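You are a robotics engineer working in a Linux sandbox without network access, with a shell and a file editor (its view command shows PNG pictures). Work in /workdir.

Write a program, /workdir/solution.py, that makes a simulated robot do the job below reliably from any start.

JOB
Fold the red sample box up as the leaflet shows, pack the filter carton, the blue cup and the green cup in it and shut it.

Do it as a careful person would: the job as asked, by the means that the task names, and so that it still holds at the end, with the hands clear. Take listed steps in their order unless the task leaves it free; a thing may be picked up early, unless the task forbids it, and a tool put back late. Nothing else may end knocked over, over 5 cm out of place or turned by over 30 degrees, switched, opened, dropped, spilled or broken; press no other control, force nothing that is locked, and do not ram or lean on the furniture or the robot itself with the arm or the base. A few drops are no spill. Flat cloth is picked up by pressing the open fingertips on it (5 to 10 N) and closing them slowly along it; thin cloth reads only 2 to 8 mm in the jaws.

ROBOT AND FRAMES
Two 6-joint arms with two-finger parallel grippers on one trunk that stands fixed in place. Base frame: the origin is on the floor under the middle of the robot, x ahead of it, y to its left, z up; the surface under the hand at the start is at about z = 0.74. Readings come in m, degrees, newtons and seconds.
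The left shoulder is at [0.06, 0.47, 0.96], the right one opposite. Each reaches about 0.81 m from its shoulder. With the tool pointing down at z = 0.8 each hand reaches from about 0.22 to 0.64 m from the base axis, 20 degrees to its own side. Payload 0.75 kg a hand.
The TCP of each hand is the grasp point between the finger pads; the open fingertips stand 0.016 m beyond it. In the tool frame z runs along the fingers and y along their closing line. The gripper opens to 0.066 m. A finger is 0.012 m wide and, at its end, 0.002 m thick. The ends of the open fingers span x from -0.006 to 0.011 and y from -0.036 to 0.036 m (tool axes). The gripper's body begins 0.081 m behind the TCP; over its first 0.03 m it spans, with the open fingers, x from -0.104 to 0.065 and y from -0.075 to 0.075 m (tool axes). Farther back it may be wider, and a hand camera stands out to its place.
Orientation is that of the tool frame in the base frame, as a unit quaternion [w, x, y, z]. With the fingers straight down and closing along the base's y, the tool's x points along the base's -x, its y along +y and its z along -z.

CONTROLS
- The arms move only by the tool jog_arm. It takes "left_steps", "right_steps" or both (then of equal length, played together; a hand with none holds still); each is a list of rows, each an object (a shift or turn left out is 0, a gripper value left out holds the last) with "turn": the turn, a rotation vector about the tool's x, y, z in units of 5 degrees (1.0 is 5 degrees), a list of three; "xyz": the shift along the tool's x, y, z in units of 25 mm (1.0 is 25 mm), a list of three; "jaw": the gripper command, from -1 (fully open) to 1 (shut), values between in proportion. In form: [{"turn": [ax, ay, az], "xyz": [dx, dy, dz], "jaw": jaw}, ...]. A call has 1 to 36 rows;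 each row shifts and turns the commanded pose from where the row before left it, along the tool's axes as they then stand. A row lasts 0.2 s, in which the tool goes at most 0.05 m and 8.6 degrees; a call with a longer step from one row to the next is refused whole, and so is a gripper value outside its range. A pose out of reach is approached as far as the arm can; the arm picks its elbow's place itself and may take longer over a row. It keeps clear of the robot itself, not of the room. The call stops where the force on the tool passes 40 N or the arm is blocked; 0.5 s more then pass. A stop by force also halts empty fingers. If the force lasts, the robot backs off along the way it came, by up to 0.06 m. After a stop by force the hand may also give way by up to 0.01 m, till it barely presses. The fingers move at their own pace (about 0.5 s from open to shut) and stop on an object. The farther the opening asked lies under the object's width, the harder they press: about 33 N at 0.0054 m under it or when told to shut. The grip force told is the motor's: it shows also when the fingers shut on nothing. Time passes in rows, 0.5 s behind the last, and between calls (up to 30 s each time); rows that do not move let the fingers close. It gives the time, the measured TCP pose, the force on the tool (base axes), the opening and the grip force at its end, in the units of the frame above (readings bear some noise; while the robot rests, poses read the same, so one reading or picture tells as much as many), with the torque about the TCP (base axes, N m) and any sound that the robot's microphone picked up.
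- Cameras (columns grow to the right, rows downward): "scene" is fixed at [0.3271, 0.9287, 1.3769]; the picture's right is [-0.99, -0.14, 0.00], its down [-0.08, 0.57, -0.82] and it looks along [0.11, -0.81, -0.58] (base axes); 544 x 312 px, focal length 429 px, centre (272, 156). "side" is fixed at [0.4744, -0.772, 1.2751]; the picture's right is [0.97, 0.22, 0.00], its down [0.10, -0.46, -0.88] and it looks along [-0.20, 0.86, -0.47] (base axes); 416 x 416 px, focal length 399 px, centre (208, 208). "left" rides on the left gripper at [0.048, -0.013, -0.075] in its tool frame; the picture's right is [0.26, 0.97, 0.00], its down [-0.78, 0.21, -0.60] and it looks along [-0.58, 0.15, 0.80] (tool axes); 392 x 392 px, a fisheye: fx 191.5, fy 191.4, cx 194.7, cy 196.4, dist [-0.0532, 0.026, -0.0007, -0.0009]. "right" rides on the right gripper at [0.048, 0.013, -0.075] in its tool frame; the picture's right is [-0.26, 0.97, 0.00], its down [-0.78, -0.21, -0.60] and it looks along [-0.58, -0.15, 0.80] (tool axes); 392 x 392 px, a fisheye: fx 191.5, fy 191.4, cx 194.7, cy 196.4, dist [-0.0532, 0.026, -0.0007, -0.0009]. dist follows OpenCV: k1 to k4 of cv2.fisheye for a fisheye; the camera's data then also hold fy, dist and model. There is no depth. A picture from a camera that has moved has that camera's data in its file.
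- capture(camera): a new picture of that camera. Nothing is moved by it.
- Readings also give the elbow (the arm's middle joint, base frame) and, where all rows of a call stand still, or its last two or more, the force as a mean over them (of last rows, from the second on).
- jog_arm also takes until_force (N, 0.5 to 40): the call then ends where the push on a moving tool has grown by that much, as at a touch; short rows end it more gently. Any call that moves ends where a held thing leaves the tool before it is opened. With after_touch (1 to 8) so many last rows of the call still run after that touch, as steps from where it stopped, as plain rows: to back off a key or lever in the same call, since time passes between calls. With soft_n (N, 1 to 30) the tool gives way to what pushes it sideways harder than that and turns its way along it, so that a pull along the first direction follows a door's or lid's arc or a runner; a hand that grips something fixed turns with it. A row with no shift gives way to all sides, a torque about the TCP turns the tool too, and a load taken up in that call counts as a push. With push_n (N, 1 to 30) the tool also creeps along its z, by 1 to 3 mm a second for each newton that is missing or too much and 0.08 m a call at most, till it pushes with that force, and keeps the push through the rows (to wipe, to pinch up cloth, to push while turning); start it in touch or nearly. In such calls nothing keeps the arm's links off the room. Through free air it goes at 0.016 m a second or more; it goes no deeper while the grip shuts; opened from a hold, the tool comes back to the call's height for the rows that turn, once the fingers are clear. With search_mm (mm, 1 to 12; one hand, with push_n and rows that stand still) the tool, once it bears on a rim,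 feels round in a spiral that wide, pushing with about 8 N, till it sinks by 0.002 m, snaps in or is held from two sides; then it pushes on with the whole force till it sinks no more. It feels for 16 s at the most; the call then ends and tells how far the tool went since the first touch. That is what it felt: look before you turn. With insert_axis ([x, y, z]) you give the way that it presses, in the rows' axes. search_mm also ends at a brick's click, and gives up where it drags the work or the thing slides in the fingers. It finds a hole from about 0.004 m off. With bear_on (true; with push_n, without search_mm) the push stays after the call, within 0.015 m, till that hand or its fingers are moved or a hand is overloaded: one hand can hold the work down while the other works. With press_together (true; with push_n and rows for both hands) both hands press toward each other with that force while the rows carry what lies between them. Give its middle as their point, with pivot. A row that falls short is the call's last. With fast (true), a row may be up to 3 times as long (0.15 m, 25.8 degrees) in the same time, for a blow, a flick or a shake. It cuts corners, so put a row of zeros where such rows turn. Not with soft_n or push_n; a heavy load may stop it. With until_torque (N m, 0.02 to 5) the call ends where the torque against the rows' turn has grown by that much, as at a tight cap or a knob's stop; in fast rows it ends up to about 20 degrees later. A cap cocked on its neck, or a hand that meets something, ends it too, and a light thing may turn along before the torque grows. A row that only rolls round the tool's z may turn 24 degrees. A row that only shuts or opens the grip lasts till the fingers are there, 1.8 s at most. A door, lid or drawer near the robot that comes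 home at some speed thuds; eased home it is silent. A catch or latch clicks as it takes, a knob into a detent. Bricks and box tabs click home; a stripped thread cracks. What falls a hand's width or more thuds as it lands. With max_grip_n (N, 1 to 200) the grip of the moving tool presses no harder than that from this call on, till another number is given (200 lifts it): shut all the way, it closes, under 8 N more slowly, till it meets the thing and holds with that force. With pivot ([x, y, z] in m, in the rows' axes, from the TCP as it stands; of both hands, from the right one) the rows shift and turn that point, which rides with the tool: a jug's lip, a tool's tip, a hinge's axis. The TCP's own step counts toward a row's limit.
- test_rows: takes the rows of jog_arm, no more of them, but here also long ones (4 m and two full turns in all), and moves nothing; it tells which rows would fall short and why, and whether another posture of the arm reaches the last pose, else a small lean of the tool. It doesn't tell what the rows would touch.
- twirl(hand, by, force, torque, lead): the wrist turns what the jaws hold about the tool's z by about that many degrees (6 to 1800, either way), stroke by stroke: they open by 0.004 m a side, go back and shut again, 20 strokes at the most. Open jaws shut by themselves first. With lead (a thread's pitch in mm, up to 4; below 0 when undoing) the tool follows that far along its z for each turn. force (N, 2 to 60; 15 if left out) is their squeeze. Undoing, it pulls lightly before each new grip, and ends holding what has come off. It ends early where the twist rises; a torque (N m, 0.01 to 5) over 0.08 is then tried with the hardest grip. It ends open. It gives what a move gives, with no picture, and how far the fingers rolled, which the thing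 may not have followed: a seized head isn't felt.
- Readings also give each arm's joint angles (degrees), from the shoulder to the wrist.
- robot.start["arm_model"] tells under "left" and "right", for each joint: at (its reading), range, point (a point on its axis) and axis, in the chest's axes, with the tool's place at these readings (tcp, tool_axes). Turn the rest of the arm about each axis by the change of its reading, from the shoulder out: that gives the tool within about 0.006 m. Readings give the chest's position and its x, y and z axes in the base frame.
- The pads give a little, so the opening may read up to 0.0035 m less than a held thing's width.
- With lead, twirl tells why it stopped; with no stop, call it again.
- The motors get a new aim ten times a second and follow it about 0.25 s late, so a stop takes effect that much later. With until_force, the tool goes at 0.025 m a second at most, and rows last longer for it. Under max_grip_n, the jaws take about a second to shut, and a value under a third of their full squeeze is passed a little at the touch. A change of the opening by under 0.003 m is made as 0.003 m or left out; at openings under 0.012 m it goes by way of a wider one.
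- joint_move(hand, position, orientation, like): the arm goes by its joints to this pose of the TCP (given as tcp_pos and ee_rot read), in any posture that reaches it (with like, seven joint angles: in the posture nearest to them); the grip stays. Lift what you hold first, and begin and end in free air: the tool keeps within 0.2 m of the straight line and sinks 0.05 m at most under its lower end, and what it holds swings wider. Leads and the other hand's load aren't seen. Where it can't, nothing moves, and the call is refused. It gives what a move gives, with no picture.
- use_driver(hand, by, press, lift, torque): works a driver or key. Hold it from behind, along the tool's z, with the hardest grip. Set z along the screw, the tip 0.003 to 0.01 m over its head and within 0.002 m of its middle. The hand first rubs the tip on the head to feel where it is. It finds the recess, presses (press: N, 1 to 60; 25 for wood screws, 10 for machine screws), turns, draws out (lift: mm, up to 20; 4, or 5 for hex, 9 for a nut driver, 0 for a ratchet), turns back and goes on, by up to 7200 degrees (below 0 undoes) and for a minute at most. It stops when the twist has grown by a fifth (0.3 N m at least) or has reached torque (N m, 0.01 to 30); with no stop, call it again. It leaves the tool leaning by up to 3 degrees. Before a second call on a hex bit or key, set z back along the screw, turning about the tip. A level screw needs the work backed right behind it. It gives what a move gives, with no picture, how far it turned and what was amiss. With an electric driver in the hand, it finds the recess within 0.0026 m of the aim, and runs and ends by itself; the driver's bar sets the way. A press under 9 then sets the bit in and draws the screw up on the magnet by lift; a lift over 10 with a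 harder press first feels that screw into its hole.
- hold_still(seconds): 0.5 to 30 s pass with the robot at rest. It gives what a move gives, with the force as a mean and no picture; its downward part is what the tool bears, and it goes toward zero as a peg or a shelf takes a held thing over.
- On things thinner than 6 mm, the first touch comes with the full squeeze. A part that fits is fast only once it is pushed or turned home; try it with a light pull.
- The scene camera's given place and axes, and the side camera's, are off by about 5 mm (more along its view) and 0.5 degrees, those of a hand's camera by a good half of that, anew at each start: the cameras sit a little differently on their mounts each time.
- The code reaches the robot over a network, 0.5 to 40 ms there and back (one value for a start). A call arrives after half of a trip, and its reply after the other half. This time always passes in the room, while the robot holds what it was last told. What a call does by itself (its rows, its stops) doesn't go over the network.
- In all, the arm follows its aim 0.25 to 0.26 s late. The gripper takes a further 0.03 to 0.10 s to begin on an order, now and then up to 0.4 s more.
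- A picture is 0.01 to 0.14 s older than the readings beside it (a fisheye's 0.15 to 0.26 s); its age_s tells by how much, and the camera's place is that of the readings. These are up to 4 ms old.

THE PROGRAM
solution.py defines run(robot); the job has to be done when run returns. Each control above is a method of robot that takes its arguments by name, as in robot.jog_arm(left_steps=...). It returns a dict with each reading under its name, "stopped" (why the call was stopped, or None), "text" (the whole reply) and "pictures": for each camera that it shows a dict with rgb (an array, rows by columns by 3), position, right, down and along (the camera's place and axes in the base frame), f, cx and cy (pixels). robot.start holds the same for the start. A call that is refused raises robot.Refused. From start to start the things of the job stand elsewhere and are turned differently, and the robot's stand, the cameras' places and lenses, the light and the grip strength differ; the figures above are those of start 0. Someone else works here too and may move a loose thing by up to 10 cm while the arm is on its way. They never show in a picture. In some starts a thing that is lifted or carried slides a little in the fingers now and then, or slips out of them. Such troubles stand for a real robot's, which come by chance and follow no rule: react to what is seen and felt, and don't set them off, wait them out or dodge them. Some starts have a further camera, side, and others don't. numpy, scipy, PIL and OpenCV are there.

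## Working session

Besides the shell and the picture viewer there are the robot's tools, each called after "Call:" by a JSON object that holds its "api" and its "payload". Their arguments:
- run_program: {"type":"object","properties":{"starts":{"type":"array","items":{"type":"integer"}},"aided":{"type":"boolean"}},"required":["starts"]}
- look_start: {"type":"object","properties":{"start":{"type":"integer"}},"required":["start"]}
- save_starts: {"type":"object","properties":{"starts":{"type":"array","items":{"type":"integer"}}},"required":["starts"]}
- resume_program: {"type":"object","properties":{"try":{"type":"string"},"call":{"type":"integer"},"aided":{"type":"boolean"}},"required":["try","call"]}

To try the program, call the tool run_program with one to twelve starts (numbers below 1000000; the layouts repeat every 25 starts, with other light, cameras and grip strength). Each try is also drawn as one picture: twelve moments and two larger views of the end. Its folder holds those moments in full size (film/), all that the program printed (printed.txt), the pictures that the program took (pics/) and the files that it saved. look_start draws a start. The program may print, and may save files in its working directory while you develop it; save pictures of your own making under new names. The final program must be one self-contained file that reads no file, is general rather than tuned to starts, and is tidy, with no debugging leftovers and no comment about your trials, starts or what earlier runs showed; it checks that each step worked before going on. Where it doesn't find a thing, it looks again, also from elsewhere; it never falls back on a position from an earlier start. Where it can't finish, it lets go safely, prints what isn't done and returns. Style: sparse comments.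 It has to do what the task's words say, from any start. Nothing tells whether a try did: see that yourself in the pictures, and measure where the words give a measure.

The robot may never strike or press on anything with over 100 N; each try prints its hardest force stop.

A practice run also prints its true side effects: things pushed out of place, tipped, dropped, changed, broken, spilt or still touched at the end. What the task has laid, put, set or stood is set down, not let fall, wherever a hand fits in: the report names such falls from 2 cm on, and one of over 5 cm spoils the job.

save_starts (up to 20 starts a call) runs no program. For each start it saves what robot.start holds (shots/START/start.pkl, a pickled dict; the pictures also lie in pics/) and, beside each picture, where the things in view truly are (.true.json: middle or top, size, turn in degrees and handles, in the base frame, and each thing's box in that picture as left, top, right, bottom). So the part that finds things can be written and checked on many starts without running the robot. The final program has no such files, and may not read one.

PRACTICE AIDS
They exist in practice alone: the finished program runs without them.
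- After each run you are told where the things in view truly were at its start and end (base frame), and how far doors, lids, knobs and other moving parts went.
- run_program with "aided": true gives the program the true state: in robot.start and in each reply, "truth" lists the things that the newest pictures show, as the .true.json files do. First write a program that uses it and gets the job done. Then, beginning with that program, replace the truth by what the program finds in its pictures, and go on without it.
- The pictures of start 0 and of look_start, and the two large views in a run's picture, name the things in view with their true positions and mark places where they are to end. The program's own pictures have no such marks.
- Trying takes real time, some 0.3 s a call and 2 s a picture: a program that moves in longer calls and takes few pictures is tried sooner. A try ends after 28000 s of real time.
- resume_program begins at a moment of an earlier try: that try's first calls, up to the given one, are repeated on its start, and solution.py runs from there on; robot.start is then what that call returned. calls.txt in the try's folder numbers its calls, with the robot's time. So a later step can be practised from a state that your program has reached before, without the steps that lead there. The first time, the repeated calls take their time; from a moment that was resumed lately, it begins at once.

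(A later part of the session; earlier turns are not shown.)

Call:
{"api": "run_program", "payload": {"starts": [0,1,3,4,5,18], "aided": true}}

```text
start 0: the program ran to its end; ended at 1050 s after 671 calls; force stops 0; side effects: none; picture: runs/069_start0/film.png
truly, at the start (base frame, m): red sample box middle [0.307, 0.032, 0.741], turned -91.0 degrees; filter carton middle [0.534, 0.264, 0.755], turned 71.0 degrees; red sample box inside top [0.309, 0.032, 0.743], turned -91.0 degrees; blue cup middle [0.424, -0.156, 0.756], turned 70.0 degrees; green cup middle [0.298, -0.23, 0.754], turned -121.0 degrees; red sample box left back ear middle [0.398, 0.146, 0.741], turned to 0.0 degrees (shut 90.0, open 0.0); red sample box left lid wing middle [0.485, 0.133, 0.741], turned to 0.0 degrees (shut 90.0, open 0.0); red sample box left side middle [0.31, 0.148, 0.741], turned to 0.0 degrees (shut 90.0, open 0.0); red sample box back wall middle [0.396, 0.03, 0.741], turned to -0.0 degrees (shut 90.0, open 0.0); red sample box lid middle [0.48, 0.028, 0.741], turned to -0.0 degrees (shut 90.0, open 0.0); red sample box left front ear middle [0.22, 0.15, 0.741], turned to -0.0 degrees (shut 90.0, open 0.0); red sample box right side middle [0.305, -0.084, 0.741], turned to 0.0 degrees (shut 90.0, open 0.0); red sample box right front ear middle [0.215, -0.082, 0.741], turned to -0.0 degrees (shut 90.0, open 0.0); red sample box lid flap middle [0.559, 0.027, 0.741], turned to 0.0 degrees (shut 90.0, open 0.0); red sample box right back ear middle [0.393, -0.086, 0.741], turned to 0.0 degrees (shut 90.0, open 0.0); red sample box front wall middle [0.219, 0.034, 0.741], turned to -0.0 degrees (shut 90.0, open 0.0)
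truly, at the end (base frame, m): red sample box middle [0.387, -0.052, 0.741], turned -127.0 degrees; green cup middle [0.364, -0.102, 0.757], turned -113.0 degrees; red sample box wall top middle [0.339, -0.015, 0.791], turned to 74.4 degrees (shut 90.0, open 0.0); red sample box lid flap middle [0.345, -0.02, 0.777], turned to 89.4 degrees (shut 90.0, open 0.0); red sample box front wall middle [0.336, -0.013, 0.766], turned to 89.7 degrees (shut 90.0, open 0.0); red sample box inner wall middle [0.342, -0.017, 0.768], turned to 104.4 degrees (shut 90.0, open 0.0); red sample box left lid wing middle [0.443, 0.016, 0.776], turned to 87.7 degrees (shut 90.0, open 0.0); red sample box lid middle [0.393, -0.056, 0.794], turned to 89.7 degrees (shut 90.0, open 0.0); red sample box left side middle [0.443, 0.021, 0.766], turned to 89.3 degrees (shut 90.0, open 0.0); red sample box left front ear middle [0.377, 0.035, 0.766], turned to 89.6 degrees (shut 90.0, open 0.0); red sample box right lid wing middle [0.337, -0.124, 0.776], turned to 87.7 degrees (shut 90.0, open 0.0); red sample box right side middle [0.331, -0.125, 0.766], turned to 89.3 degrees (shut 90.0, open 0.0); red sample box back wall middle [0.439, -0.091, 0.766], turned to 87.2 degrees (shut 90.0, open 0.0)
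truly, parts that move: red sample box left back ear turns from 90 (shut) to 0 (open) degrees: 0 at the start, -14.4 to 145.4 on the way, 89.4 at the end; red sample box left lid wing turns from 90 (shut) to 0 (open) degrees: 0 at the start, 0 to 143.1 on the way, 87.7 at the end; red sample box left side turns from 90 (shut) to 0 (open) degrees: 0 at the start, 0 to 141.5 on the way, 89.3 at the end; red sample box back wall turns from 90 (shut) to 0 (open) degrees: -0 at the start, -1.3 to 90.5 on the way, 87.2 at the end; red sample box lid turns from 90 (shut) to 0 (open) degrees: -0 at the start, -0.3 to 90.9 on the way, 89.7 at the end; red sample box left front ear turns from 90 (shut) to 0 (open) degrees: -0 at the start, -14.4 to 145.1 on the way, 89.6 at the end; red sample box right side turns from 90 (shut) to 0 (open) degrees: 0 at the start, -0.1 to 139.6 on the way, 89.3 at the end; red sample box right front ear turns from 90 (shut) to 0 (open) degrees: -0 at the start, -10.5 to 146 on the way, 89.6 at the end

start 1: the program ran to its end; ended at 1091 s after 714 calls; force stops 1, the hardest at 40 N; side effects: none; picture: runs/069_start1/film.png
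truly, at the start (base frame, m): red sample box middle [0.368, -0.151, 0.741], turned -58.0 degrees; filter carton middle [0.369, 0.102, 0.755], turned -177.0 degrees; red sample box inside top [0.369, -0.15, 0.743], turned -58.0 degrees; blue cup middle [0.602, -0.297, 0.756], turned -9.0 degrees; green cup middle [0.466, -0.361, 0.754], turned -52.0 degrees; red sample box left side middle [0.307, -0.052, 0.741], turned to 0.0 degrees (shut 90.0, open 0.0); red sample box left back ear middle [0.382, -0.006, 0.741], turned to 0.0 degrees (shut 90.0, open 0.0); red sample box left front ear middle [0.23, -0.099, 0.741], turned to -0.0 degrees (shut 90.0, open 0.0); red sample box right front ear middle [0.352, -0.297, 0.741], turned to -0.0 degrees (shut 90.0, open 0.0); red sample box right side middle [0.429, -0.25, 0.741], turned to 0.0 degrees (shut 90.0, open 0.0); red sample box left lid wing middle [0.462, 0.03, 0.741], turned to 0.0 degrees (shut 90.0, open 0.0); red sample box back wall middle [0.443, -0.104, 0.741], turned to -0.0 degrees (shut 90.0, open 0.0); red sample box front wall middle [0.292, -0.198, 0.741], turned to -0.0 degrees (shut 90.0, open 0.0); red sample box wall top middle [0.268, -0.212, 0.741], turned to -0.0 degrees (shut 90.0, open 0.0); red sample box right back ear middle [0.504, -0.204, 0.741], turned to 0.0 degrees (shut 90.0, open 0.0); red sample box inner wall middle [0.245, -0.227, 0.741], turned to -0.0 degrees (shut 90.0, open 0.0)
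truly, at the end (base frame, m): red sample box middle [0.354, 0.036, 0.741], turned -168.0 degrees; filter carton middle [0.402, 0.034, 0.758], turned 101.0 degrees; red sample box inside top [0.355, 0.034, 0.743], turned -168.0 degrees; blue cup middle [0.352, 0.048, 0.759], turned 32.0 degrees; green cup middle [0.303, 0.008, 0.757], turned -44.0 degrees; red sample box lid flap middle [0.366, -0.019, 0.911], turned to 0.2 degrees (shut 90.0, open 0.0); red sample box right lid wing middle [0.28, -0.042, 0.833], turned to 83.2 degrees (shut 90.0, open 0.0); red sample box left lid wing middle [0.453, -0.005, 0.833], turned to 85.5 degrees (shut 90.0, open 0.0); red sample box left side middle [0.444, 0.055, 0.766], turned to 89.5 degrees (shut 90.0, open 0.0); red sample box lid middle [0.371, -0.041, 0.836], turned to 57.0 degrees (shut 90.0, open 0.0); red sample box wall top middle [0.341, 0.096, 0.791], turned to 84.6 degrees (shut 90.0, open 0.0); red sample box left front ear middle [0.402, 0.109, 0.766], turned to 89.6 degrees (shut 90.0, open 0.0); red sample box inner wall middle [0.342, 0.092, 0.767], turned to 94.5 degrees (shut 90.0, open 0.0); red sample box left back ear middle [0.43, -0.011, 0.766], turned to 86.6 degrees (shut 90.0, open 0.0); red sample box front wall middle [0.341, 0.099, 0.766], turned to 89.4 degrees (shut 90.0, open 0.0); red sample box right back ear middle [0.305, -0.038, 0.766], turned to 86.8 degrees (shut 90.0, open 0.0)
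truly, parts that move: red sample box left side turns from 90 (shut) to 0 (open) degrees: 0 at the start, 0 to 138.2 on the way, 89.5 at the end; red sample box left back ear turns from 90 (shut) to 0 (open) degrees: 0 at the start, -7.5 to 145.3 on the way, 86.6 at the end; red sample box left front ear turns from 90 (shut) to 0 (open) degrees: -0 at the start, -7.5 to 145.1 on the way, 89.6 at the end; red sample box right front ear turns from 90 (shut) to 0 (open) degrees: -0 at the start, -18.3 to 146.2 on the way, 89.6 at the end; red sample box right side turns from 90 (shut) to 0 (open) degrees: 0 at the start, 0 to 142.7 on the way, 89.8 at the end; red sample box left lid wing turns from 90 (shut) to 0 (open) degrees: 0 at the start, 0 to 143.6 on the way, 85.5 at the end; red sample box back wall turns from 90 (shut) to 0 (open) degrees: -0 at the start, -1 to 90.5 on the way, 49.7 at the end; red sample box front wall turns from 90 (shut) to 0 (open) degrees: -0 at the start, -0 to 91.6 on the way, 89.4 at the end

start 3: the program ran to its end; ended at 1015 s after 660 calls; force stops 0; side effects: none; picture: runs/069_start3/film.png
truly, at the start (base frame, m): red sample box middle [0.283, -0.197, 0.741], turned -82.0 degrees; filter carton middle [0.348, 0.09, 0.755], turned 166.0 degrees; red sample box inside top [0.285, -0.197, 0.743], turned -82.0 degrees; blue cup middle [0.477, -0.387, 0.756], turned -154.0 degrees; green cup middle [0.372, -0.392, 0.754], turned -140.0 degrees; red sample box left side middle [0.266, -0.082, 0.741], turned to 0.0 degrees (shut 90.0, open 0.0); red sample box left back ear middle [0.354, -0.069, 0.741], turned to 0.0 degrees (shut 90.0, open 0.0); red sample box left front ear middle [0.177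, -0.096, 0.741], turned to -0.0 degrees (shut 90.0, open 0.0); red sample box left lid wing middle [0.441, -0.067, 0.741], turned to 0.0 degrees (shut 90.0, open 0.0); red sample box back wall middle [0.371, -0.184, 0.741], turned to -0.0 degrees (shut 90.0, open 0.0); red sample box front wall middle [0.196, -0.21, 0.741], turned to -0.0 degrees (shut 90.0, open 0.0); red sample box wall top middle [0.168, -0.214, 0.741], turned to -0.0 degrees (shut 90.0, open 0.0); red sample box lid middle [0.454, -0.172, 0.741], turned to -0.0 degrees (shut 90.0, open 0.0); red sample box inner wall middle [0.141, -0.218, 0.741], turned to -0.0 degrees (shut 90.0, open 0.0); red sample box right side middle [0.301, -0.312, 0.741], turned to 0.0 degrees (shut 90.0, open 0.0); red sample box right back ear middle [0.388, -0.299, 0.741], turned to 0.0 degrees (shut 90.0, open 0.0)
truly, at the end (base frame, m): red sample box middle [0.395, -0.054, 0.741], turned -128.0 degrees; red sample box wall top middle [0.347, -0.017, 0.791], turned to 81.2 degrees (shut 90.0, open 0.0); red sample box front wall middle [0.344, -0.015, 0.766], turned to 89.5 degrees (shut 90.0, open 0.0); red sample box lid flap middle [0.353, -0.021, 0.77], turned to 88.7 degrees (shut 90.0, open 0.0); red sample box inner wall middle [0.35, -0.019, 0.767], turned to 97.8 degrees (shut 90.0, open 0.0); red sample box left lid wing middle [0.451, 0.013, 0.772], turned to 87.8 degrees (shut 90.0, open 0.0); red sample box lid middle [0.399, -0.058, 0.79], turned to 91.3 degrees (shut 90.0, open 0.0); red sample box left side middle [0.451, 0.019, 0.766], turned to 89.3 degrees (shut 90.0, open 0.0); red sample box left front ear middle [0.385, 0.033, 0.766], turned to 89.6 degrees (shut 90.0, open 0.0); red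 sample box right lid wing middle [0.344, -0.125, 0.772], turned to 87.8 degrees (shut 90.0, open 0.0); red sample box right side middle [0.339, -0.127, 0.766], turned to 89.3 degrees (shut 90.0, open 0.0); red sample box back wall middle [0.446, -0.094, 0.766], turned to 88.9 degrees (shut 90.0, open 0.0); box leaflet middle [0.709, 0.175, 0.873], turned -74.0 degrees
truly, parts that move: red sample box left side turns from 90 (shut) to 0 (open) degrees: 0 at the start, 0 to 144.4 on the way, 89.3 at the end; red sample box left back ear turns from 90 (shut) to 0 (open) degrees: 0 at the start, -22.9 to 145.2 on the way, 89.6 at the end; red sample box left front ear turns from 90 (shut) to 0 (open) degrees: -0 at the start, -22.9 to 147.1 on the way, 89.6 at the end; red sample box left lid wing turns from 90 (shut) to 0 (open) degrees: 0 at the start, 0 to 143.4 on the way, 87.8 at the end; red sample box back wall turns from 90 (shut) to 0 (open) degrees: -0 at the start, -0.9 to 90.5 on the way, 88.9 at the end; red sample box front wall turns from 90 (shut) to 0 (open) degrees: -0 at the start, -0 to 91.4 on the way, 89.5 at the end; red sample box wall top turns from 90 (shut) to 0 (open) degrees: -0 at the start, -0.1 to 98.5 on the way, 81.2 at the end; red sample box lid turns from 90 (shut) to 0 (open) degrees: -0 at the start, -0.2 to 91.4 on the way, 91.3 at the end

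start 4: the program ran to its end; ended at 1206 s after 771 calls; force stops 1, the hardest at 50 N; side effects: none; picture: runs/069_start4/film.png
truly, at the start (base frame, m): red sample box middle [0.345, -0.085, 0.741], turned -77.0 degrees; filter carton middle [0.541, 0.202, 0.755], turned -64.0 degrees; red sample box inside top [0.347, -0.084, 0.743], turned -77.0 degrees; blue cup middle [0.375, -0.293, 0.756], turned 169.0 degrees; green cup middle [0.551, -0.228, 0.754], turned 117.0 degrees; red sample box left side middle [0.318, 0.029, 0.741], turned to 0.0 degrees (shut 90.0, open 0.0); red sample box left front ear middle [0.231, 0.008, 0.741], turned to -0.0 degrees (shut 90.0, open 0.0); red sample box left back ear middle [0.404, 0.049, 0.741], turned to 0.0 degrees (shut 90.0, open 0.0); red sample box right side middle [0.372, -0.198, 0.741], turned to 0.0 degrees (shut 90.0, open 0.0); red sample box front wall middle [0.259, -0.105, 0.741], turned to -0.0 degrees (shut 90.0, open 0.0); red sample box right front ear middle [0.284, -0.218, 0.741], turned to -0.0 degrees (shut 90.0, open 0.0); red sample box right back ear middle [0.457, -0.177, 0.741], turned to 0.0 degrees (shut 90.0, open 0.0); red sample box wall top middle [0.231, -0.111, 0.741], turned to -0.0 degrees (shut 90.0, open 0.0); red sample box back wall middle [0.431, -0.064, 0.741], turned to -0.0 degrees (shut 90.0, open 0.0); red sample box inner wall middle [0.205, -0.118, 0.741], turned to -0.0 degrees (shut 90.0, open 0.0); red sample box left lid wing middle [0.491, 0.058, 0.741], turned to 0.0 degrees (shut 90.0, open 0.0)
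truly, at the end (base frame, m): red sample box middle [0.395, -0.055, 0.741], turned -120.0 degrees; red sample box wall top middle [0.342, -0.025, 0.791], turned to 76.6 degrees (shut 90.0, open 0.0); red sample box lid flap middle [0.35, -0.029, 0.776], turned to 89.2 degrees (shut 90.0, open 0.0); red sample box lid middle [0.401, -0.059, 0.793], turned to 90.0 degrees (shut 90.0, open 0.0); red sample box left lid wing middle [0.442, 0.018, 0.775], turned to 87.7 degrees (shut 90.0, open 0.0); red sample box front wall middle [0.339, -0.023, 0.766], turned to 89.6 degrees (shut 90.0, open 0.0); red sample box inner wall middle [0.346, -0.026, 0.768], turned to 102.4 degrees (shut 90.0, open 0.0); red sample box left side middle [0.441, 0.024, 0.766], turned to 89.3 degrees (shut 90.0, open 0.0); red sample box left front ear middle [0.374, 0.029, 0.766], turned to 89.6 degrees (shut 90.0, open 0.0); red sample box back wall middle [0.451, -0.088, 0.766], turned to 87.2 degrees (shut 90.0, open 0.0); red sample box right lid wing middle [0.354, -0.133, 0.775], turned to 87.7 degrees (shut 90.0, open 0.0); red sample box right side middle [0.349, -0.135, 0.766], turned to 89.3 degrees (shut 90.0, open 0.0)
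truly, parts that move: red sample box left side turns from 90 (shut) to 0 (open) degrees: 0 at the start, 0 to 140.7 on the way, 89.3 at the end; red sample box left front ear turns from 90 (shut) to 0 (open) degrees: -0 at the start, -12.7 to 147.2 on the way, 89.6 at the end; red sample box left back ear turns from 90 (shut) to 0 (open) degrees: 0 at the start, -12.7 to 145.5 on the way, 89.4 at the end; red sample box right side turns from 90 (shut) to 0 (open) degrees: 0 at the start, -0.1 to 141 on the way, 89.3 at the end; red sample box front wall turns from 90 (shut) to 0 (open) degrees: -0 at the start, -0 to 92 on the way, 89.6 at the end; red sample box right front ear turns from 90 (shut) to 0 (open) degrees: -0 at the start, -13.5 to 145.4 on the way, 89.6 at the end; red sample box right back ear turns from 90 (shut) to 0 (open) degrees: 0 at the start, -13.5 to 146.2 on the way, 89.9 at the end; red sample box wall top turns from 90 (shut) to 0 (open) degrees: -0 at the start, -0.1 to 80 on the way, 76.6 at the end

start 5: the program ran to its end; ended at 1034 s after 655 calls; force stops 0; side effects: none; picture: runs/069_start5/film.png
truly, at the start (base frame, m): red sample box middle [0.314, -0.082, 0.741], turned -93.0 degrees; filter carton middle [0.392, 0.245, 0.755], turned -46.0 degrees; red sample box inside top [0.316, -0.082, 0.743], turned -93.0 degrees; blue cup middle [0.278, -0.294, 0.756], turned 40.0 degrees; green cup middle [0.506, -0.28, 0.754], turned 159.0 degrees; red sample box right back ear middle [0.396, -0.202, 0.741], turned to 0.0 degrees (shut 90.0, open 0.0); red sample box left side middle [0.32, 0.034, 0.741], turned to 0.0 degrees (shut 90.0, open 0.0); red sample box left front ear middle [0.231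, 0.039, 0.741], turned to -0.0 degrees (shut 90.0, open 0.0); red sample box right lid wing middle [0.484, -0.196, 0.741], turned to 0.0 degrees (shut 90.0, open 0.0); red sample box left back ear middle [0.408, 0.029, 0.741], turned to 0.0 degrees (shut 90.0, open 0.0); red sample box right side middle [0.308, -0.198, 0.741], turned to 0.0 degrees (shut 90.0, open 0.0); red sample box front wall middle [0.226, -0.077, 0.741], turned to -0.0 degrees (shut 90.0, open 0.0); red sample box wall top middle [0.198, -0.076, 0.741], turned to -0.0 degrees (shut 90.0, open 0.0); red sample box inner wall middle [0.17, -0.074, 0.741], turned to -0.0 degrees (shut 90.0, open 0.0); red sample box back wall middle [0.403, -0.086, 0.741], turned to -0.0 degrees (shut 90.0, open 0.0); red sample box left lid wing middle [0.495, 0.014, 0.741], turned to 0.0 degrees (shut 90.0, open 0.0)
truly, at the end (base frame, m): red sample box middle [0.391, -0.057, 0.741], turned -128.0 degrees; green cup middle [0.37, -0.104, 0.757], turned -162.0 degrees; red sample box wall top middle [0.343, -0.019, 0.791], turned to 80.9 degrees (shut 90.0, open 0.0); red sample box lid flap middle [0.35, -0.025, 0.786], turned to 92.0 degrees (shut 90.0, open 0.0); red sample box left lid wing middle [0.447, 0.011, 0.781], turned to 87.6 degrees (shut 90.0, open 0.0); red sample box lid middle [0.398, -0.062, 0.798], turned to 85.4 degrees (shut 90.0, open 0.0); red sample box front wall middle [0.34, -0.017, 0.766], turned to 89.5 degrees (shut 90.0, open 0.0); red sample box inner wall middle [0.346, -0.022, 0.767], turned to 98.1 degrees (shut 90.0, open 0.0); red sample box left side middle [0.447, 0.016, 0.766], turned to 89.3 degrees (shut 90.0, open 0.0); red sample box left front ear middle [0.381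, 0.03, 0.766], turned to 89.6 degrees (shut 90.0, open 0.0); red sample box right lid wing middle [0.34, -0.128, 0.781], turned to 87.6 degrees (shut 90.0, open 0.0); red sample box right side middle [0.335, -0.129, 0.766], turned to 89.3 degrees (shut 90.0, open 0.0); red sample box back wall middle [0.443, -0.096, 0.766], turned to 86.8 degrees (shut 90.0, open 0.0); red sample box right back ear middle [0.4, -0.145, 0.766], turned to 89.4 degrees (shut 90.0, open 0.0)
truly, parts that move: red sample box right back ear turns from 90 (shut) to 0 (open) degrees: 0 at the start, -14.8 to 145.8 on the way, 89.4 at the end; red sample box left side turns from 90 (shut) to 0 (open) degrees: 0 at the start, 0 to 144.4 on the way, 89.3 at the end; red sample box left front ear turns from 90 (shut) to 0 (open) degrees: -0 at the start, -22.9 to 145.2 on the way, 89.6 at the end; red sample box right lid wing turns from 90 (shut) to 0 (open) degrees: 0 at the start, 0 to 144.6 on the way, 87.6 at the end; red sample box left back ear turns from 90 (shut) to 0 (open) degrees: 0 at the start, -22.8 to 145.2 on the way, 89.4 at the end; red sample box right side turns from 90 (shut) to 0 (open) degrees: 0 at the start, 0 to 141.7 on the way, 89.3 at the end; red sample box front wall turns from 90 (shut) to 0 (open) degrees: -0 at the start, -0 to 91.1 on the way, 89.5 at the end; red sample box wall top turns from 90 (shut) to 0 (open) degrees: -0 at the start, -0 to 97.5 on the way, 80.9 at the end

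start 18: the program ran to its end; ended at 1069 s after 679 calls; force stops 0; side effects: none; picture: runs/069_start18/film.png
truly, at the start (base frame, m): red sample box middle [0.366, -0.175, 0.741], turned -93.0 degrees; filter carton middle [0.568, 0.049, 0.755], turned 95.0 degrees; red sample box inside top [0.368, -0.175, 0.743], turned -93.0 degrees; blue cup middle [0.299, -0.4, 0.756], turned 51.0 degrees; green cup middle [0.56, -0.389, 0.754], turned -72.0 degrees; red sample box left front ear middle [0.282, -0.055, 0.741], turned to -0.0 degrees (shut 90.0, open 0.0); red sample box left side middle [0.372, -0.059, 0.741], turned to 0.0 degrees (shut 90.0, open 0.0); red sample box front wall middle [0.277, -0.171, 0.741], turned to -0.0 degrees (shut 90.0, open 0.0); red sample box wall top middle [0.25, -0.17, 0.741], turned to -0.0 degrees (shut 90.0, open 0.0); red sample box inner wall middle [0.222, -0.168, 0.741], turned to -0.0 degrees (shut 90.0, open 0.0); red sample box left back ear middle [0.46, -0.064, 0.741], turned to 0.0 degrees (shut 90.0, open 0.0); red sample box right front ear middle [0.27, -0.287, 0.741], turned to -0.0 degrees (shut 90.0, open 0.0); red sample box right side middle [0.36, -0.291, 0.741], turned to 0.0 degrees (shut 90.0, open 0.0); red sample box back wall middle [0.455, -0.18, 0.741], turned to -0.0 degrees (shut 90.0, open 0.0); red sample box right back ear middle [0.448, -0.295, 0.741], turned to 0.0 degrees (shut 90.0, open 0.0); red sample box left lid wing middle [0.546, -0.079, 0.741], turned to 0.0 degrees (shut 90.0, open 0.0)
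truly, at the end (base frame, m): red sample box middle [0.399, -0.051, 0.741], turned -124.0 degrees; filter carton middle [0.436, -0.022, 0.758], turned -34.0 degrees; green cup middle [0.376, -0.104, 0.757], turned -20.0 degrees; red sample box wall top middle [0.348, -0.017, 0.791], turned to 81.9 degrees (shut 90.0, open 0.0); red sample box left lid wing middle [0.45, 0.02, 0.78], turned to 87.5 degrees (shut 90.0, open 0.0); red sample box lid middle [0.406, -0.056, 0.798], turned to 86.2 degrees (shut 90.0, open 0.0); red sample box lid flap middle [0.356, -0.022, 0.785], turned to 91.6 degrees (shut 90.0, open 0.0); red sample box front wall middle [0.346, -0.015, 0.766], turned to 89.5 degrees (shut 90.0, open 0.0); red sample box left front ear middle [0.383, 0.035, 0.767], turned to 89.6 degrees (shut 90.0, open 0.0); red sample box inner wall middle [0.352, -0.019, 0.767], turned to 97.2 degrees (shut 90.0, open 0.0); red sample box left side middle [0.45, 0.025, 0.766], turned to 89.0 degrees (shut 90.0, open 0.0); red sample box right lid wing middle [0.353, -0.126, 0.78], turned to 87.5 degrees (shut 90.0, open 0.0); red sample box back wall middle [0.454, -0.087, 0.766], turned to 86.8 degrees (shut 90.0, open 0.0); red sample box right side middle [0.348, -0.128, 0.766], turned to 89.0 degrees (shut 90.0, open 0.0); red sample box right back ear middle [0.414, -0.139, 0.766], turned to 89.3 degrees (shut 90.0, open 0.0)
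truly, parts that move: red sample box left front ear turns from 90 (shut) to 0 (open) degrees: -0 at the start, -14 to 146.6 on the way, 89.6 at the end; red sample box left side turns from 90 (shut) to 0 (open) degrees: 0 at the start, -0.1 to 141.3 on the way, 89 at the end; red sample box front wall turns from 90 (shut) to 0 (open) degrees: -0 at the start, -0 to 91.5 on the way, 89.5 at the end; red sample box wall top turns from 90 (shut) to 0 (open) degrees: -0 at the start, -0.1 to 97.7 on the way, 81.9 at the end; red sample box inner wall turns from 90 (shut) to 0 (open) degrees: -0 at the start, -0 to 109 on the way, 97.2 at the end; red sample box left back ear turns from 90 (shut) to 0 (open) degrees: 0 at the start, -14 to 145.2 on the way, 89.6 at the end; red sample box right front ear turns from 90 (shut) to 0 (open) degrees: -0 at the start, -12.8 to 145.7 on the way, 89.6 at the end; red sample box right side turns from 90 (shut) to 0 (open) degrees: 0 at the start, 0 to 140.7 on the way, 89 at the end
```

```bash
cd /workdir; W=170 ./L "TROUBLE|STOP|TIGHT|File|HEARD|prised|wedged|alone|let go|home|down r aim .-46" 069 | sed 's/the commanded pose.*//; s/aim \[[^]]*\] //' | cut -c1-150
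```

```text
== 069_start0
[203] prised 
[236] prised sL=20
STOP stopped in row 9 (right hand): the held thing left the tool; 
[319] prised sR=21
TIGHT left -3.3
HEARD click, click
[1012] wedged r err [3.5, 1.4, 5.5] F [4.0, 13.0, 4.0] w 20.5 beL=88 back=78 lid=9 flap=131
[1023] alone r err [-0.9, 1.7, 5.0] F [1.0, 8.0, 0.0] w 20.5 beL=90 back=90 lid=12 flap=134 beR=90 top=74
[1032] down r err [-1.9, 0.2, -0.8] F [-6.0, 7.0, -0.0] w 20.8 lid=78 flap=135 wR=87
[1042] let go l err [0.1, 2.7, -3.8] F [-2.0, 1.0, 6.0] w 0.0 wL=87 lid=80 flap=97 box [2.0, -1.0, 1.0]
[1048] home l err [-0.6, 0.8, -0.8] F [-3.0, 0.0, -2.0] w 0.0 sL=89 lid=91 flap=89 box [1.0, -1.0, 2.0]
== 069_start1
STOP stopped in row 3 (right hand): the held thing left the tool; 
[210] prised 
STOP stopped in row 9 (right hand): the held thing left the tool; 
[294] prised sR=21
HEARD click, click
[961] wedged r err [2.1, 0.6, 6.2] F [5.0, 10.0, 3.0] w 21.4 beL=88 back=76 inner=98 lid=9 flap=127
[972] alone r err [-0.6, 1.3, 6.4] F [1.0, 6.0, 1.0] w 21.8 beL=90 back=90 top=82 beR=90 inner=97 lid=7 flap=134 box [-7.0, 6.0, -1.0]
[980] down r err [-1.8, -0.4, 0.1] F [-1.0, 0.0, 0.0] w 21.8 wL=87 back=89 wR=87 lid=77 flap=140 box [-6.0, 2.0, -1.0]
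[990] let go l err [-1.3, -0.8, -4.7] F [2.0, 0.0, 6.0] w 0.0 back=90 lid=80 flap=97 box [5.0, -2.0, 7.0]
[992] home l err [-0.1, -0.8, -0.2] F [4.0, -1.0, 7.0] w 0.0 sL=89 lid=90 flap=90 box [4.0, -2.0, 7.0]
STOP stopped in row 2 (left hand): the force on the tool passed its limit at 40 N (the readings are from after the stop); 
TROUBLE shut the lid stopped in row 2 (left hand): the force on the tool passed its limit at 40 N (the readings are from after the stop); 
[1053] wedged r err [7.7, 5.0, 12.0] F [4.0, -1.0, 8.0] w 23.2 beL=104 front=90 lid=60 flap=-13 box [-2.0, 5.0, -2.0]
TIGHT left -10.9
[1061] alone r err [10.3, 4.0, 19.6] F [1.0, -6.0, 1.0] w 22.6 back=60 front=89 top=85 beR=88 lid=61 box [-17.0, 38.0, 0.0]
[1070] down r err [-10.1, 4.8, 49.1] F [4.0, -7.0, 1.0] w 22.7 lid=62 flap=-14 box [-40.0, 71.0, -12.0]
[1083] let go l err [-3.4, 2.1, -4.4] F [-0.0, 0.0, 2.0] w 0.0 beL=87 back=50 beR=87 wR=83 lid=57 flap=0 box [-2.0, 0.0, 2.0]
[1088] home l err [0.1, -0.4, -0.9] F [-7.0, -7.0, -2.0] w 0.0  box [-2.0, 0.0, 2.0]
File "solution.py", line 1479, in test File "solution.py", line 1448, in work File "solution.py", line 1383, in ensure raise Failed(what) <run_path>.F
== 069_start18
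STOP stopped in row 3 (right hand): the held thing left the tool; 
[216] prised 
[255] prised sL=23
STOP stopped in row 8 (right hand): the held thing left the tool; 
[339] prised sR=15 wR=1
TIGHT left -11.7
HEARD click, click
[1028] wedged r err [1.8, -0.4, 6.8] F [3.0, 7.0, 1.0] w 22.2 beL=88 back=76 lid=9 flap=126
[1040] alone r err [1.6, -0.4, 7.3] F [0.0, 8.0, 1.0] w 22.8 beL=90 back=90 beR=90 lid=10 flap=129
[1049] down r err [-1.6, -0.4, 0.1] F [-5.0, 6.0, 0.0] w 23.1 wL=87 wR=87 lid=77 flap=131 box [0.0, -2.0, -1.0]
STOP stopped in row 8 (right hand): the held thing left the tool; 
[1061] let go l err [3.1, 1.3, 6.8] F [5.0, -0.0, -6.0] w 0.0 back=86 lid=79 flap=94 box [10.0, -3.0, 7.0]
[1066] home l err [0.3, 0.1, 2.5] F [-7.0, 1.0, 5.0] w 0.0 back=89 lid=89 flap=91 box [9.0, -2.0, 7.0]
== 069_start3
[194] prised 
[228] prised sL=23
STOP stopped in row 9 (right hand): the held thing left the tool; 
[308] prised sR=20
HEARD click, click
[978] wedged r err [3.5, 1.2, 6.7] F [6.0, 13.0, 3.0] w 20.5 beL=88 back=76 lid=9 flap=128
[988] alone r err [-0.4, 2.4, 4.6] F [1.0, 9.0, 0.0] w 20.9 beL=90 back=90 lid=12 inner=98 beR=90 flap=134
[997] down r err [-0.8, -0.8, -1.1] F [2.0, -7.0, 1.0] w 21.3 wL=87 lid=78 flap=134 box [-1.0, -5.0, 0.0]
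[1007] let go l err [-1.3, 0.3, -4.4] F [3.0, 0.0, 4.0] w 0.0 back=90 lid=79 flap=97 box [2.0, -1.0, 2.0]
[1012] home l err [-0.8, -0.0, -0.9] F [11.0, 0.0, -6.0] w 0.0 back=89 lid=91 wR=88 flap=89 box [2.0, -1.0, 2.0]
== 069_start4
STOP stopped in row 3 (right hand): the held thing left the tool; 
[208] prised 
[245] prised sL=24
[321] prised sR=6
STOP stopped in row 8 (right hand): the held thing left the tool; 
[359] prised sR=24
STOP stopped in row 3 (left hand): the force on the tool passed its limit at 50 N (the readings are from after the stop); 
TROUBLE lock the front wall stopped in row 3 (left hand): the force on the tool passed its limit at 50 N (the readings are from after the stop); 
HEARD click, click
[1169] wedged r err [2.4, 1.9, 4.5] F [5.0, 13.0, 2.0] w 21.2 beL=88 back=77 lid=8 flap=131
[1180] alone r err [-0.1, 2.1, 4.9] F [1.0, 9.0, 1.0] w 21.2 beL=90 beR=90 top=76 back=90 lid=12 flap=133
[1187] down r err [-0.9, -0.2, 0.3] F [-0.0, 2.0, -4.0] w 21.4 wL=87 wR=87 lid=76 box [-1.0, -3.0, 0.0]
[1197] let go l err [-0.1, 2.2, -5.5] F [-0.0, 1.0, 5.0] w 0.0 lid=80 flap=97 box [9.0, -3.0, 9.0]
[1203] home l err [-0.5, 1.3, -0.7] F [17.0, 2.0, -4.0] w 0.0 sL=89 lid=91 flap=90 box [8.0, -3.0, 9.0]
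== 069_start5
[198] prised 
[233] prised sL=21
[316] prised sR=20
HEARD click, click
[1003] wedged r err [4.6, 0.1, 5.5] F [3.0, 6.0, 0.0] w 21.8 beL=88 top=81 back=78 lid=9 flap=128
[1014] alone r err [0.9, 0.5, 6.5] F [1.0, 9.0, 0.0] w 22.0 beR=90 beL=90 back=90 lid=11 flap=130
[1030] let go l err [-1.3, -1.2, -4.6] F [3.0, -1.0, 4.0] w 0.0 inner=98 wL=87 lid=80 flap=97 box [1.0, -2.0, 2.0]
[1031] home l err [0.1, -0.9, -0.2] F [4.0, 0.0, 7.0] w 0.0 sL=89 lid=90 flap=90 box [1.0, -2.0, 2.0]
```

```bash
cd /workdir; for s in 0 4; do grep -E "top=|HEARD|STOP|TROUBLE" runs/069_start$s/log.txt | sed -E 's/aim \[[^]]*\] //g; s/ (fe|s|be)[LR]=-?[0-9]+//g' | cut -c1-140; echo; done; for s in 0 3 5; do sed -n '/STEP 4/,/prised sL/p' runs/069_start$s/log.txt | grep -v MARK| sed -E 's/aim \[[^]]*\] //g' | cut -c1-120; done
```

```text
STOP stopped in row 9 (right hand): the held thing left the tool; the commanded pose is now the measured one
[608] raised l err [0.2, 4.8, -1.7] F [-16.0, 9.0, 1.0] w 65.7 r err [0.2, 0.8, -0.3] F [-1.0, -6.0, 26.0] w 0.0 back=0 lid=0 front=89 top=5
[620] roll l err [-1.5, 1.3, -0.2] F [-11.0, 8.0, 1.0] w 49.5 front=70 top=2 inner=2
[623] roll l err [-2.8, 2.9, -3.8] F [-14.0, 7.0, 0.0] w 49.2 front=91 top=8 inner=7
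[624] roll l err [-2.2, 2.9, -3.7] F [-16.0, 7.0, 4.0] w 49.2 front=92 top=19 inner=13
[626] roll l err [0.2, 3.1, -2.5] F [-12.0, 6.0, 6.0] w 49.5 top=36
[627] roll l err [0.6, 3.2, -1.1] F [-10.0, 6.0, 7.0] w 49.5 top=56 inner=14
[628] roll l err [0.0, 1.9, 1.1] F [-12.0, 9.0, 10.0] w 49.5 front=91 top=44 inner=58
[630] roll l err [-3.1, 0.3, -2.9] F [-12.0, 7.0, 6.0] w 46.9 top=53 inner=76
[632] roll l err [-0.4, -0.8, 1.0] F [-3.0, 2.0, 1.0] w 38.3 front=88 top=54 inner=93
[635] pinched l err [-3.6, -0.6, -0.1] F [5.0, -1.0, 1.0] w 8.3 front=90 top=59 inner=120 box [2.0, -1.0, 0.0]
[638] rock l err [-0.6, -0.5, 1.5] F [-18.0, 10.0, 6.0] w 8.3 top=60 inner=119
[639] rock l err [0.5, -0.5, 0.2] F [21.0, -13.0, -0.0] w 9.2 top=59 box [2.0, 1.0, 0.0]
[641] rock l err [-1.0, -0.4, 0.8] F [-21.0, 11.0, 6.0] w 8.3 top=60
[654] eased l err [0.1, -0.8, -0.3] F [-13.0, 8.0, 4.0] w 14.2 r err [-0.2, -1.8, 0.2] F [-1.0, -4.0, 23.0] w 0.0 front=90 top=70 inner=106 
[657] rock l err [-0.6, -0.0, -1.0] F [19.0, -11.0, -6.0] w 8.3 back=-1 top=72 inner=108 tilt 7 0.7
[658] rock l err [-0.8, -0.3, -0.2] F [-18.0, 10.0, 1.0] w 8.3 back=-0 front=90 top=75 inner=106
[661] rock l err [-0.8, -0.4, -0.7] F [-19.0, 11.0, 2.0] w 8.3 back=-0 front=90 top=77 inner=103
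HEARD click, click
[662] eased l err [-0.9, -0.2, -0.8] F [-8.0, 4.0, 3.0] w 14.2 r err [-0.0, -1.8, -1.1] F [-0.0, -1.0, 20.0] w 0.0 top=80 inner=99
[707] up r err [3.4, -0.0, -1.6] F [4.0, -9.0, -0.0] w 1.7 back=81 lid=10 flap=-2 front=90 top=79 inner=101 tilt 1 0.7
[722] done back=39 lid=0 flap=0 top=78 inner=102 tilt 1 0.7
[814] done wL=85 back=39 top=77 inner=104
[879] got l err [-0.6, 0.1, -0.0] F [-3.0, 0.0, 5.0] w 35.3 front=90 top=76
[1023] alone r err [-0.9, 1.7, 5.0] F [1.0, 8.0, 0.0] w 20.5 back=90 lid=12 flap=134 top=74

STOP stopped in row 3 (right hand): the held thing left the tool; the commanded pose is now the measured one
STOP stopped in row 8 (right hand): the held thing left the tool; the commanded pose is now the measured one
[656] raised l err [-1.0, 1.8, -1.7] F [-15.0, 7.0, 1.0] w 66.0 r err [0.2, 0.2, -0.4] F [-3.0, -11.0, 28.0] w 0.0 front=88 top=6 back=0 inn
[669] roll l err [-0.5, -0.4, 0.8] F [-10.0, 8.0, 1.0] w 49.8 front=69 top=2 inner=2
[672] roll l err [-0.0, 2.1, -1.3] F [-14.0, 7.0, 1.0] w 49.6 front=91 top=8 inner=7
[674] roll l err [-0.6, 2.0, -0.5] F [-13.0, 6.0, 5.0] w 49.6 front=92 top=16 inner=13
[675] roll l err [2.2, 2.0, 0.7] F [-12.0, 8.0, 5.0] w 50.0 top=33
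[676] roll l err [1.8, 1.9, 1.2] F [-8.0, 6.0, 8.0] w 50.2 top=54
[679] roll l err [-1.5, -0.4, -1.8] F [-12.0, 8.0, 5.0] w 47.4 top=63 inner=66
[680] roll l err [-1.2, -1.3, -1.6] F [-14.0, 8.0, 4.0] w 44.6 front=88 top=71 inner=72
[683] roll l err [-0.5, -0.3, -1.6] F [11.0, -5.0, -3.0] w 28.4 top=72 inner=91
[685] pinched l err [-3.8, -0.5, -2.0] F [13.0, -6.0, 0.0] w 8.0 front=90 top=71 inner=109
[686] rock l err [0.6, -0.8, -0.8] F [24.0, -13.0, -6.0] w 9.2 top=69 inner=111 box [1.0, 2.0, 0.0]
[688] rock l err [-2.2, -0.7, -0.1] F [-10.0, 5.0, 5.0] w 8.4 top=70 inner=110 box [-1.0, 2.0, 1.0]
[689] rock l err [-1.1, -0.7, -1.5] F [20.0, -12.0, -5.0] w 9.2 top=68 inner=112 box [-1.0, 2.0, 1.0]
[690] rock l err [-2.9, -0.6, -0.8] F [-7.0, 5.0, 3.0] w 8.2 top=69 inner=111 box [-1.0, 3.0, 1.0]
[705] eased l err [-1.7, -0.2, -0.6] F [-4.0, 2.0, 4.0] w 14.4 r err [-7.7, -2.7, -3.7] F [-4.0, -1.0, 20.0] w 0.0 top=66 inner=109 box [0.0
[707] rock l err [-1.4, 0.1, -1.3] F [18.0, -11.0, -6.0] w 8.0 top=68 back=-1 inner=112 box [0.0, 2.0, 1.0] tilt 6 0.7
[710] rock l err [-1.8, 0.1, -0.9] F [17.0, -10.0, -6.0] w 8.0 top=67 back=-1 inner=113 box [0.0, 3.0, 1.0] tilt 6 0.7
[713] eased l err [0.0, 0.7, -0.6] F [-3.0, 2.0, 2.0] w 14.4 r err [-6.5, -2.4, -4.0] F [-2.0, 2.0, 17.0] w 0.0 top=65 inner=111 box [1.0, 3
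[721] eased l err [0.7, 0.4, 0.7] F [2.0, -1.0, 4.0] w 14.4 r err [-7.1, -3.4, -5.4] F [-1.0, 2.0, 16.0] w 0.0 top=64 inner=110 box [1.0, 3.
[728] rock l err [-0.4, 0.2, -0.8] F [18.0, -11.0, -5.0] w 8.8 top=66 inner=114 box [2.0, 2.0, 1.0] tilt 4 0.7
STOP stopped in row 3 (left hand): the force on the tool passed its limit at 50 N (the readings are from after the stop); the commanded pose
TROUBLE lock the front wall stopped in row 3 (left hand): the force on the tool passed its limit at 50 N (the readings are from after the st
[797] roll l err [-3.6, -2.4, -2.2] F [-14.0, 8.0, 7.0] w 49.8 front=72 top=41 inner=66 wR=1
[798] roll l err [7.7, -2.6, 19.9] F [-14.0, 8.0, 21.0] w 49.2 front=91 top=40
[800] roll l err [-5.0, -2.5, -6.3] F [-13.0, 7.0, 3.0] w 46.2 front=86 top=51 inner=87
[802] roll l err [-3.6, -2.8, -4.5] F [-17.0, 9.0, 4.0] w 43.4 front=87 top=57 inner=92
[802] roll l err [-4.8, -0.7, -8.6] F [16.0, -7.0, -2.0] w 38.0 front=88 top=60 inner=99
[804] roll l err [-5.1, -0.3, -9.1] F [22.0, -11.0, -7.0] w 32.8 top=61 inner=104
[805] roll l err [-4.0, -0.3, -7.0] F [22.0, -10.0, -6.0] w 28.0 front=89 top=62 inner=106
[806] pinched l err [-4.3, 0.0, -7.0] F [17.0, -8.0, -2.0] w 8.4 front=90 top=67 inner=113
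[807] rock l err [-1.2, -0.4, -5.4] F [25.0, -13.0, -3.0] w 9.2 top=66 inner=114
[809] rock l err [-3.7, -0.8, -4.6] F [-21.0, 11.0, 3.0] w 8.4 top=67 inner=113 box [-2.0, 2.0, 1.0]
[810] rock l err [-2.5, -0.7, -5.4] F [23.0, -12.0, -2.0] w 9.0 top=66 inner=114 box [-2.0, 2.0, 1.0]
[811] rock l err [-4.2, -0.8, -4.4] F [-21.0, 10.0, 4.0] w 8.4 top=68 inner=112 box [-2.0, 2.0, 1.0]
[825] eased l err [-2.1, -0.2, -4.3] F [-11.0, 6.0, 2.0] w 14.4 r err [-1.1, -0.9, -0.4] F [-1.0, -1.0, 22.0] w 0.0 top=70 inner=107
[828] rock l err [-2.5, -0.4, -5.2] F [20.0, -10.0, -8.0] w 8.4 top=73 box [-2.0, 1.0, 1.0] tilt 6 0.7
[829] rock l err [-3.0, -0.1, -3.9] F [-18.0, 10.0, 1.0] w 8.4 top=77 inner=104 box [-2.0, 1.0, 1.0]
HEARD click, click
[832] rock l err [-2.8, -0.1, -4.2] F [-19.0, 9.0, 2.0] w 8.4 top=80 back=-0 inner=101 box [-2.0, 2.0, 1.0]
[982] done top=79 back=39 wL=86 lid=0
[1046] got l err [-2.4, 0.9, -1.3] F [-4.0, 1.0, 2.0] w 35.4 top=78
[1180] alone r err [-0.1, 2.1, 4.9] F [1.0, 9.0, 1.0] w 21.2 top=76 back=90 lid=12 flap=133

STEP 4 fold the left side
choice right [0, 1] 16.1
[186] pressed r err [-0.9, -1.5, 0.7] F [0.0, 1.0, 29.0] w 56.1 
[192] spanned r err [-0.8, -1.4, 0.6] F [3.0, 8.0, 29.0] w 53.1 
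[192] prising r err [-0.9, -1.5, 0.8] F [4.0, 11.0, 14.0] w 53.1 sL=1
[193] prising r err [-1.0, -1.4, 0.8] F [5.0, 11.0, 15.0] w 53.1 sL=2
[194] prising r err [-0.8, -1.6, 0.6] F [5.0, 10.0, 14.0] w 53.1 sL=4
[195] prising r err [-0.8, -1.5, 0.7] F [6.0, 10.0, 14.0] w 52.8 sL=8
[196] prising r err [-0.9, -1.7, 0.4] F [6.0, 9.0, 13.0] w 52.5 sL=12
[197] prising r err [-1.6, -3.9, -1.5] F [2.0, 2.0, 15.0] w 37.3 sL=2
[203] prised 
choice right [0, 1] 16.9
[210] pressed r err [0.3, 0.9, 0.7] F [-2.0, -4.0, 25.0] w 56.1 
[216] spanned r err [0.3, 0.6, 0.7] F [-2.0, -4.0, 26.0] w 50.8  box [1.0, 2.0, 0.0]
[217] prising r err [0.3, 0.2, 0.9] F [7.0, 14.0, 13.0] w 50.8 sL=3 box [1.0, 2.0, 0.0]
[218] prising r err [0.3, 0.1, 0.9] F [6.0, 13.0, 12.0] w 50.8 sL=4 box [1.0, 2.0, 0.0]
[218] prising r err [0.2, 0.2, 0.7] F [8.0, 11.0, 14.0] w 50.8 sL=6 box [1.0, 2.0, 0.0]
[219] prising r err [0.3, 0.2, 0.7] F [6.0, 11.0, 13.0] w 50.5 sL=9 box [1.0, 2.0, 0.0]
[220] prising r err [-0.2, 0.1, 0.2] F [6.0, 11.0, 12.0] w 46.2 sL=13
[221] prising r err [-0.3, 0.4, -0.2] F [5.0, 9.0, 12.0] w 46.2 sL=17
[222] prising r err [-0.1, 0.4, -0.9] F [6.0, 8.0, 11.0] w 46.2 sL=26
[224] prising r err [-1.0, -0.8, -1.4] F [7.0, 9.0, 7.0] w 45.5 sL=41 box [0.0, -2.0, 1.0]
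[236] prised sL=20
STEP 4 fold the left side
choice right [0, 1] 15.9
[175] pressed r err [-0.6, -0.9, 0.1] F [-2.0, -4.0, 28.0] w 55.9 
[181] spanned r err [-0.5, -0.4, 0.1] F [-2.0, -4.0, 30.0] w 53.6  box [0.0, 2.0, 0.0]
[182] prising r err [-0.7, -0.5, 0.3] F [5.0, 11.0, 16.0] w 53.6 sL=1 box [0.0, 2.0, 0.0]
[183] prising r err [-0.9, -0.5, 0.5] F [5.0, 11.0, 17.0] w 53.2 sL=2 box [0.0, 2.0, 0.0]
[184] prising r err [-0.9, -0.8, 0.3] F [6.0, 10.0, 15.0] w 53.2 sL=4 box [0.0, 2.0, 0.0]
[185] prising r err [-0.9, -0.8, 0.1] F [5.0, 11.0, 16.0] w 53.2 sL=8 box [0.0, 2.0, 0.0]
[186] prising r err [-1.0, -1.0, 0.1] F [5.0, 10.0, 16.0] w 52.8 sL=12 box [0.0, 2.0, 0.0]
[186] prising r err [-0.9, -0.9, 0.1] F [5.0, 7.0, 17.0] w 52.4 sL=17 box [0.0, 2.0, 0.0]
[189] prising r err [-0.2, -7.1, -6.0] F [-1.0, -1.0, 10.0] w 19.0 sL=6 box [0.0, 5.0, 0.0]
[194] prised 
choice right [25, 1] 20.3
[202] pressed r err [-0.7, -1.5, 0.3] F [-0.0, 0.0, 28.0] w 55.9 
[208] spanned r err [-0.9, -0.7, 0.4] F [-4.0, -6.0, 27.0] w 52.1  box [0.0, 2.0, 0.0]
[209] prising r err [-0.9, -0.8, 0.5] F [7.0, 12.0, 14.0] w 52.1  box [0.0, 2.0, 0.0]
[210] prising r err [-0.9, -0.6, 0.4] F [7.0, 11.0, 14.0] w 52.1 sL=8 box [0.0, 2.0, 0.0]
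[210] prising r err [-0.8, -0.8, 0.3] F [7.0, 13.0, 12.0] w 52.1 sL=10 box [0.0, 2.0, 0.0]
[211] prising r err [-1.0, -0.7, 0.4] F [7.0, 11.0, 14.0] w 51.7 sL=13 box [0.0, 2.0, 0.0]
[212] prising r err [-0.9, -0.9, 0.1] F [6.0, 9.0, 16.0] w 51.7 sL=18 box [0.0, 2.0, 0.0]
[213] prising r err [-1.5, 0.1, -0.4] F [-2.0, -3.0, 11.0] w 46.0 sL=22
[214] prising r err [-1.7, 0.3, -1.1] F [7.0, 10.0, 10.0] w 46.0 sL=31
[216] prising r err [-1.8, 0.1, -1.8] F [8.0, 9.0, 6.0] w 45.2 sL=46
[228] prised sL=23
STEP 4 fold the left side
choice right [0, 1] 18.7
[180] pressed r err [0.3, 0.1, 0.4] F [-1.0, -3.0, 25.0] w 55.6 
[186] spanned r err [0.6, -0.1, 0.4] F [0.0, 2.0, 24.0] w 51.7  box [0.0, 2.0, 0.0]
[187] prising r err [0.2, -0.4, 0.6] F [8.0, 16.0, 10.0] w 51.5 sL=1 box [0.0, 2.0, 0.0]
[187] prising r err [0.2, -0.4, 0.5] F [9.0, 15.0, 11.0] w 51.5 sL=2 box [0.0, 2.0, 0.0]
[188] prising r err [0.2, -0.6, 0.4] F [8.0, 15.0, 10.0] w 51.5 sL=5 box [0.0, 2.0, 0.0]
[189] prising r err [0.1, -0.5, 0.4] F [9.0, 14.0, 12.0] w 51.3 sL=8 box [0.0, 2.0, 0.0]
[190] prising r err [-0.2, -0.3, -0.0] F [6.0, 10.0, 13.0] w 49.1 sL=11
[190] prising r err [-0.4, -0.0, -0.6] F [7.0, 12.0, 10.0] w 46.4 sL=15
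[192] prising r err [-1.3, -5.3, -4.5] F [1.0, 2.0, 9.0] w 28.4 sL=2 box [-1.0, 2.0, 0.0]
[198] prised 
choice right [0, 1] 18.1
[208] pressed r err [-0.2, 0.2, 0.7] F [-7.0, -14.0, 23.0] w 56.2 
[214] spanned r err [-0.1, 0.2, 0.6] F [2.0, 2.0, 23.0] w 51.5  box [1.0, 2.0, 1.0]
[214] prising r err [-0.2, 0.1, 0.7] F [7.0, 14.0, 11.0] w 51.5 sL=4 box [1.0, 2.0, 1.0]
[215] prising r err [-0.4, -0.0, 0.5] F [8.0, 15.0, 11.0] w 51.5 sL=5 box [1.0, 2.0, 1.0]
[216] prising r err [-0.7, -0.0, 0.4] F [7.0, 14.0, 10.0] w 50.0 sL=8 box [1.0, 2.0, 1.0]
[217] prising r err [-0.5, -0.0, 0.4] F [7.0, 15.0, 10.0] w 50.0 sL=10 box [1.0, 2.0, 1.0]
[218] prising r err [-0.6, 0.3, -0.2] F [5.0, 10.0, 9.0] w 46.6 sL=14
[219] prising r err [-0.6, 0.4, -0.5] F [6.0, 10.0, 9.0] w 46.4 sL=18
[220] prising r err [-0.9, 0.6, -1.0] F [6.0, 11.0, 8.0] w 46.3 sL=28
[221] prising r err [-1.0, -0.0, -2.0] F [5.0, 7.0, 7.0] w 45.5 sL=43
[233] prised sL=21
```

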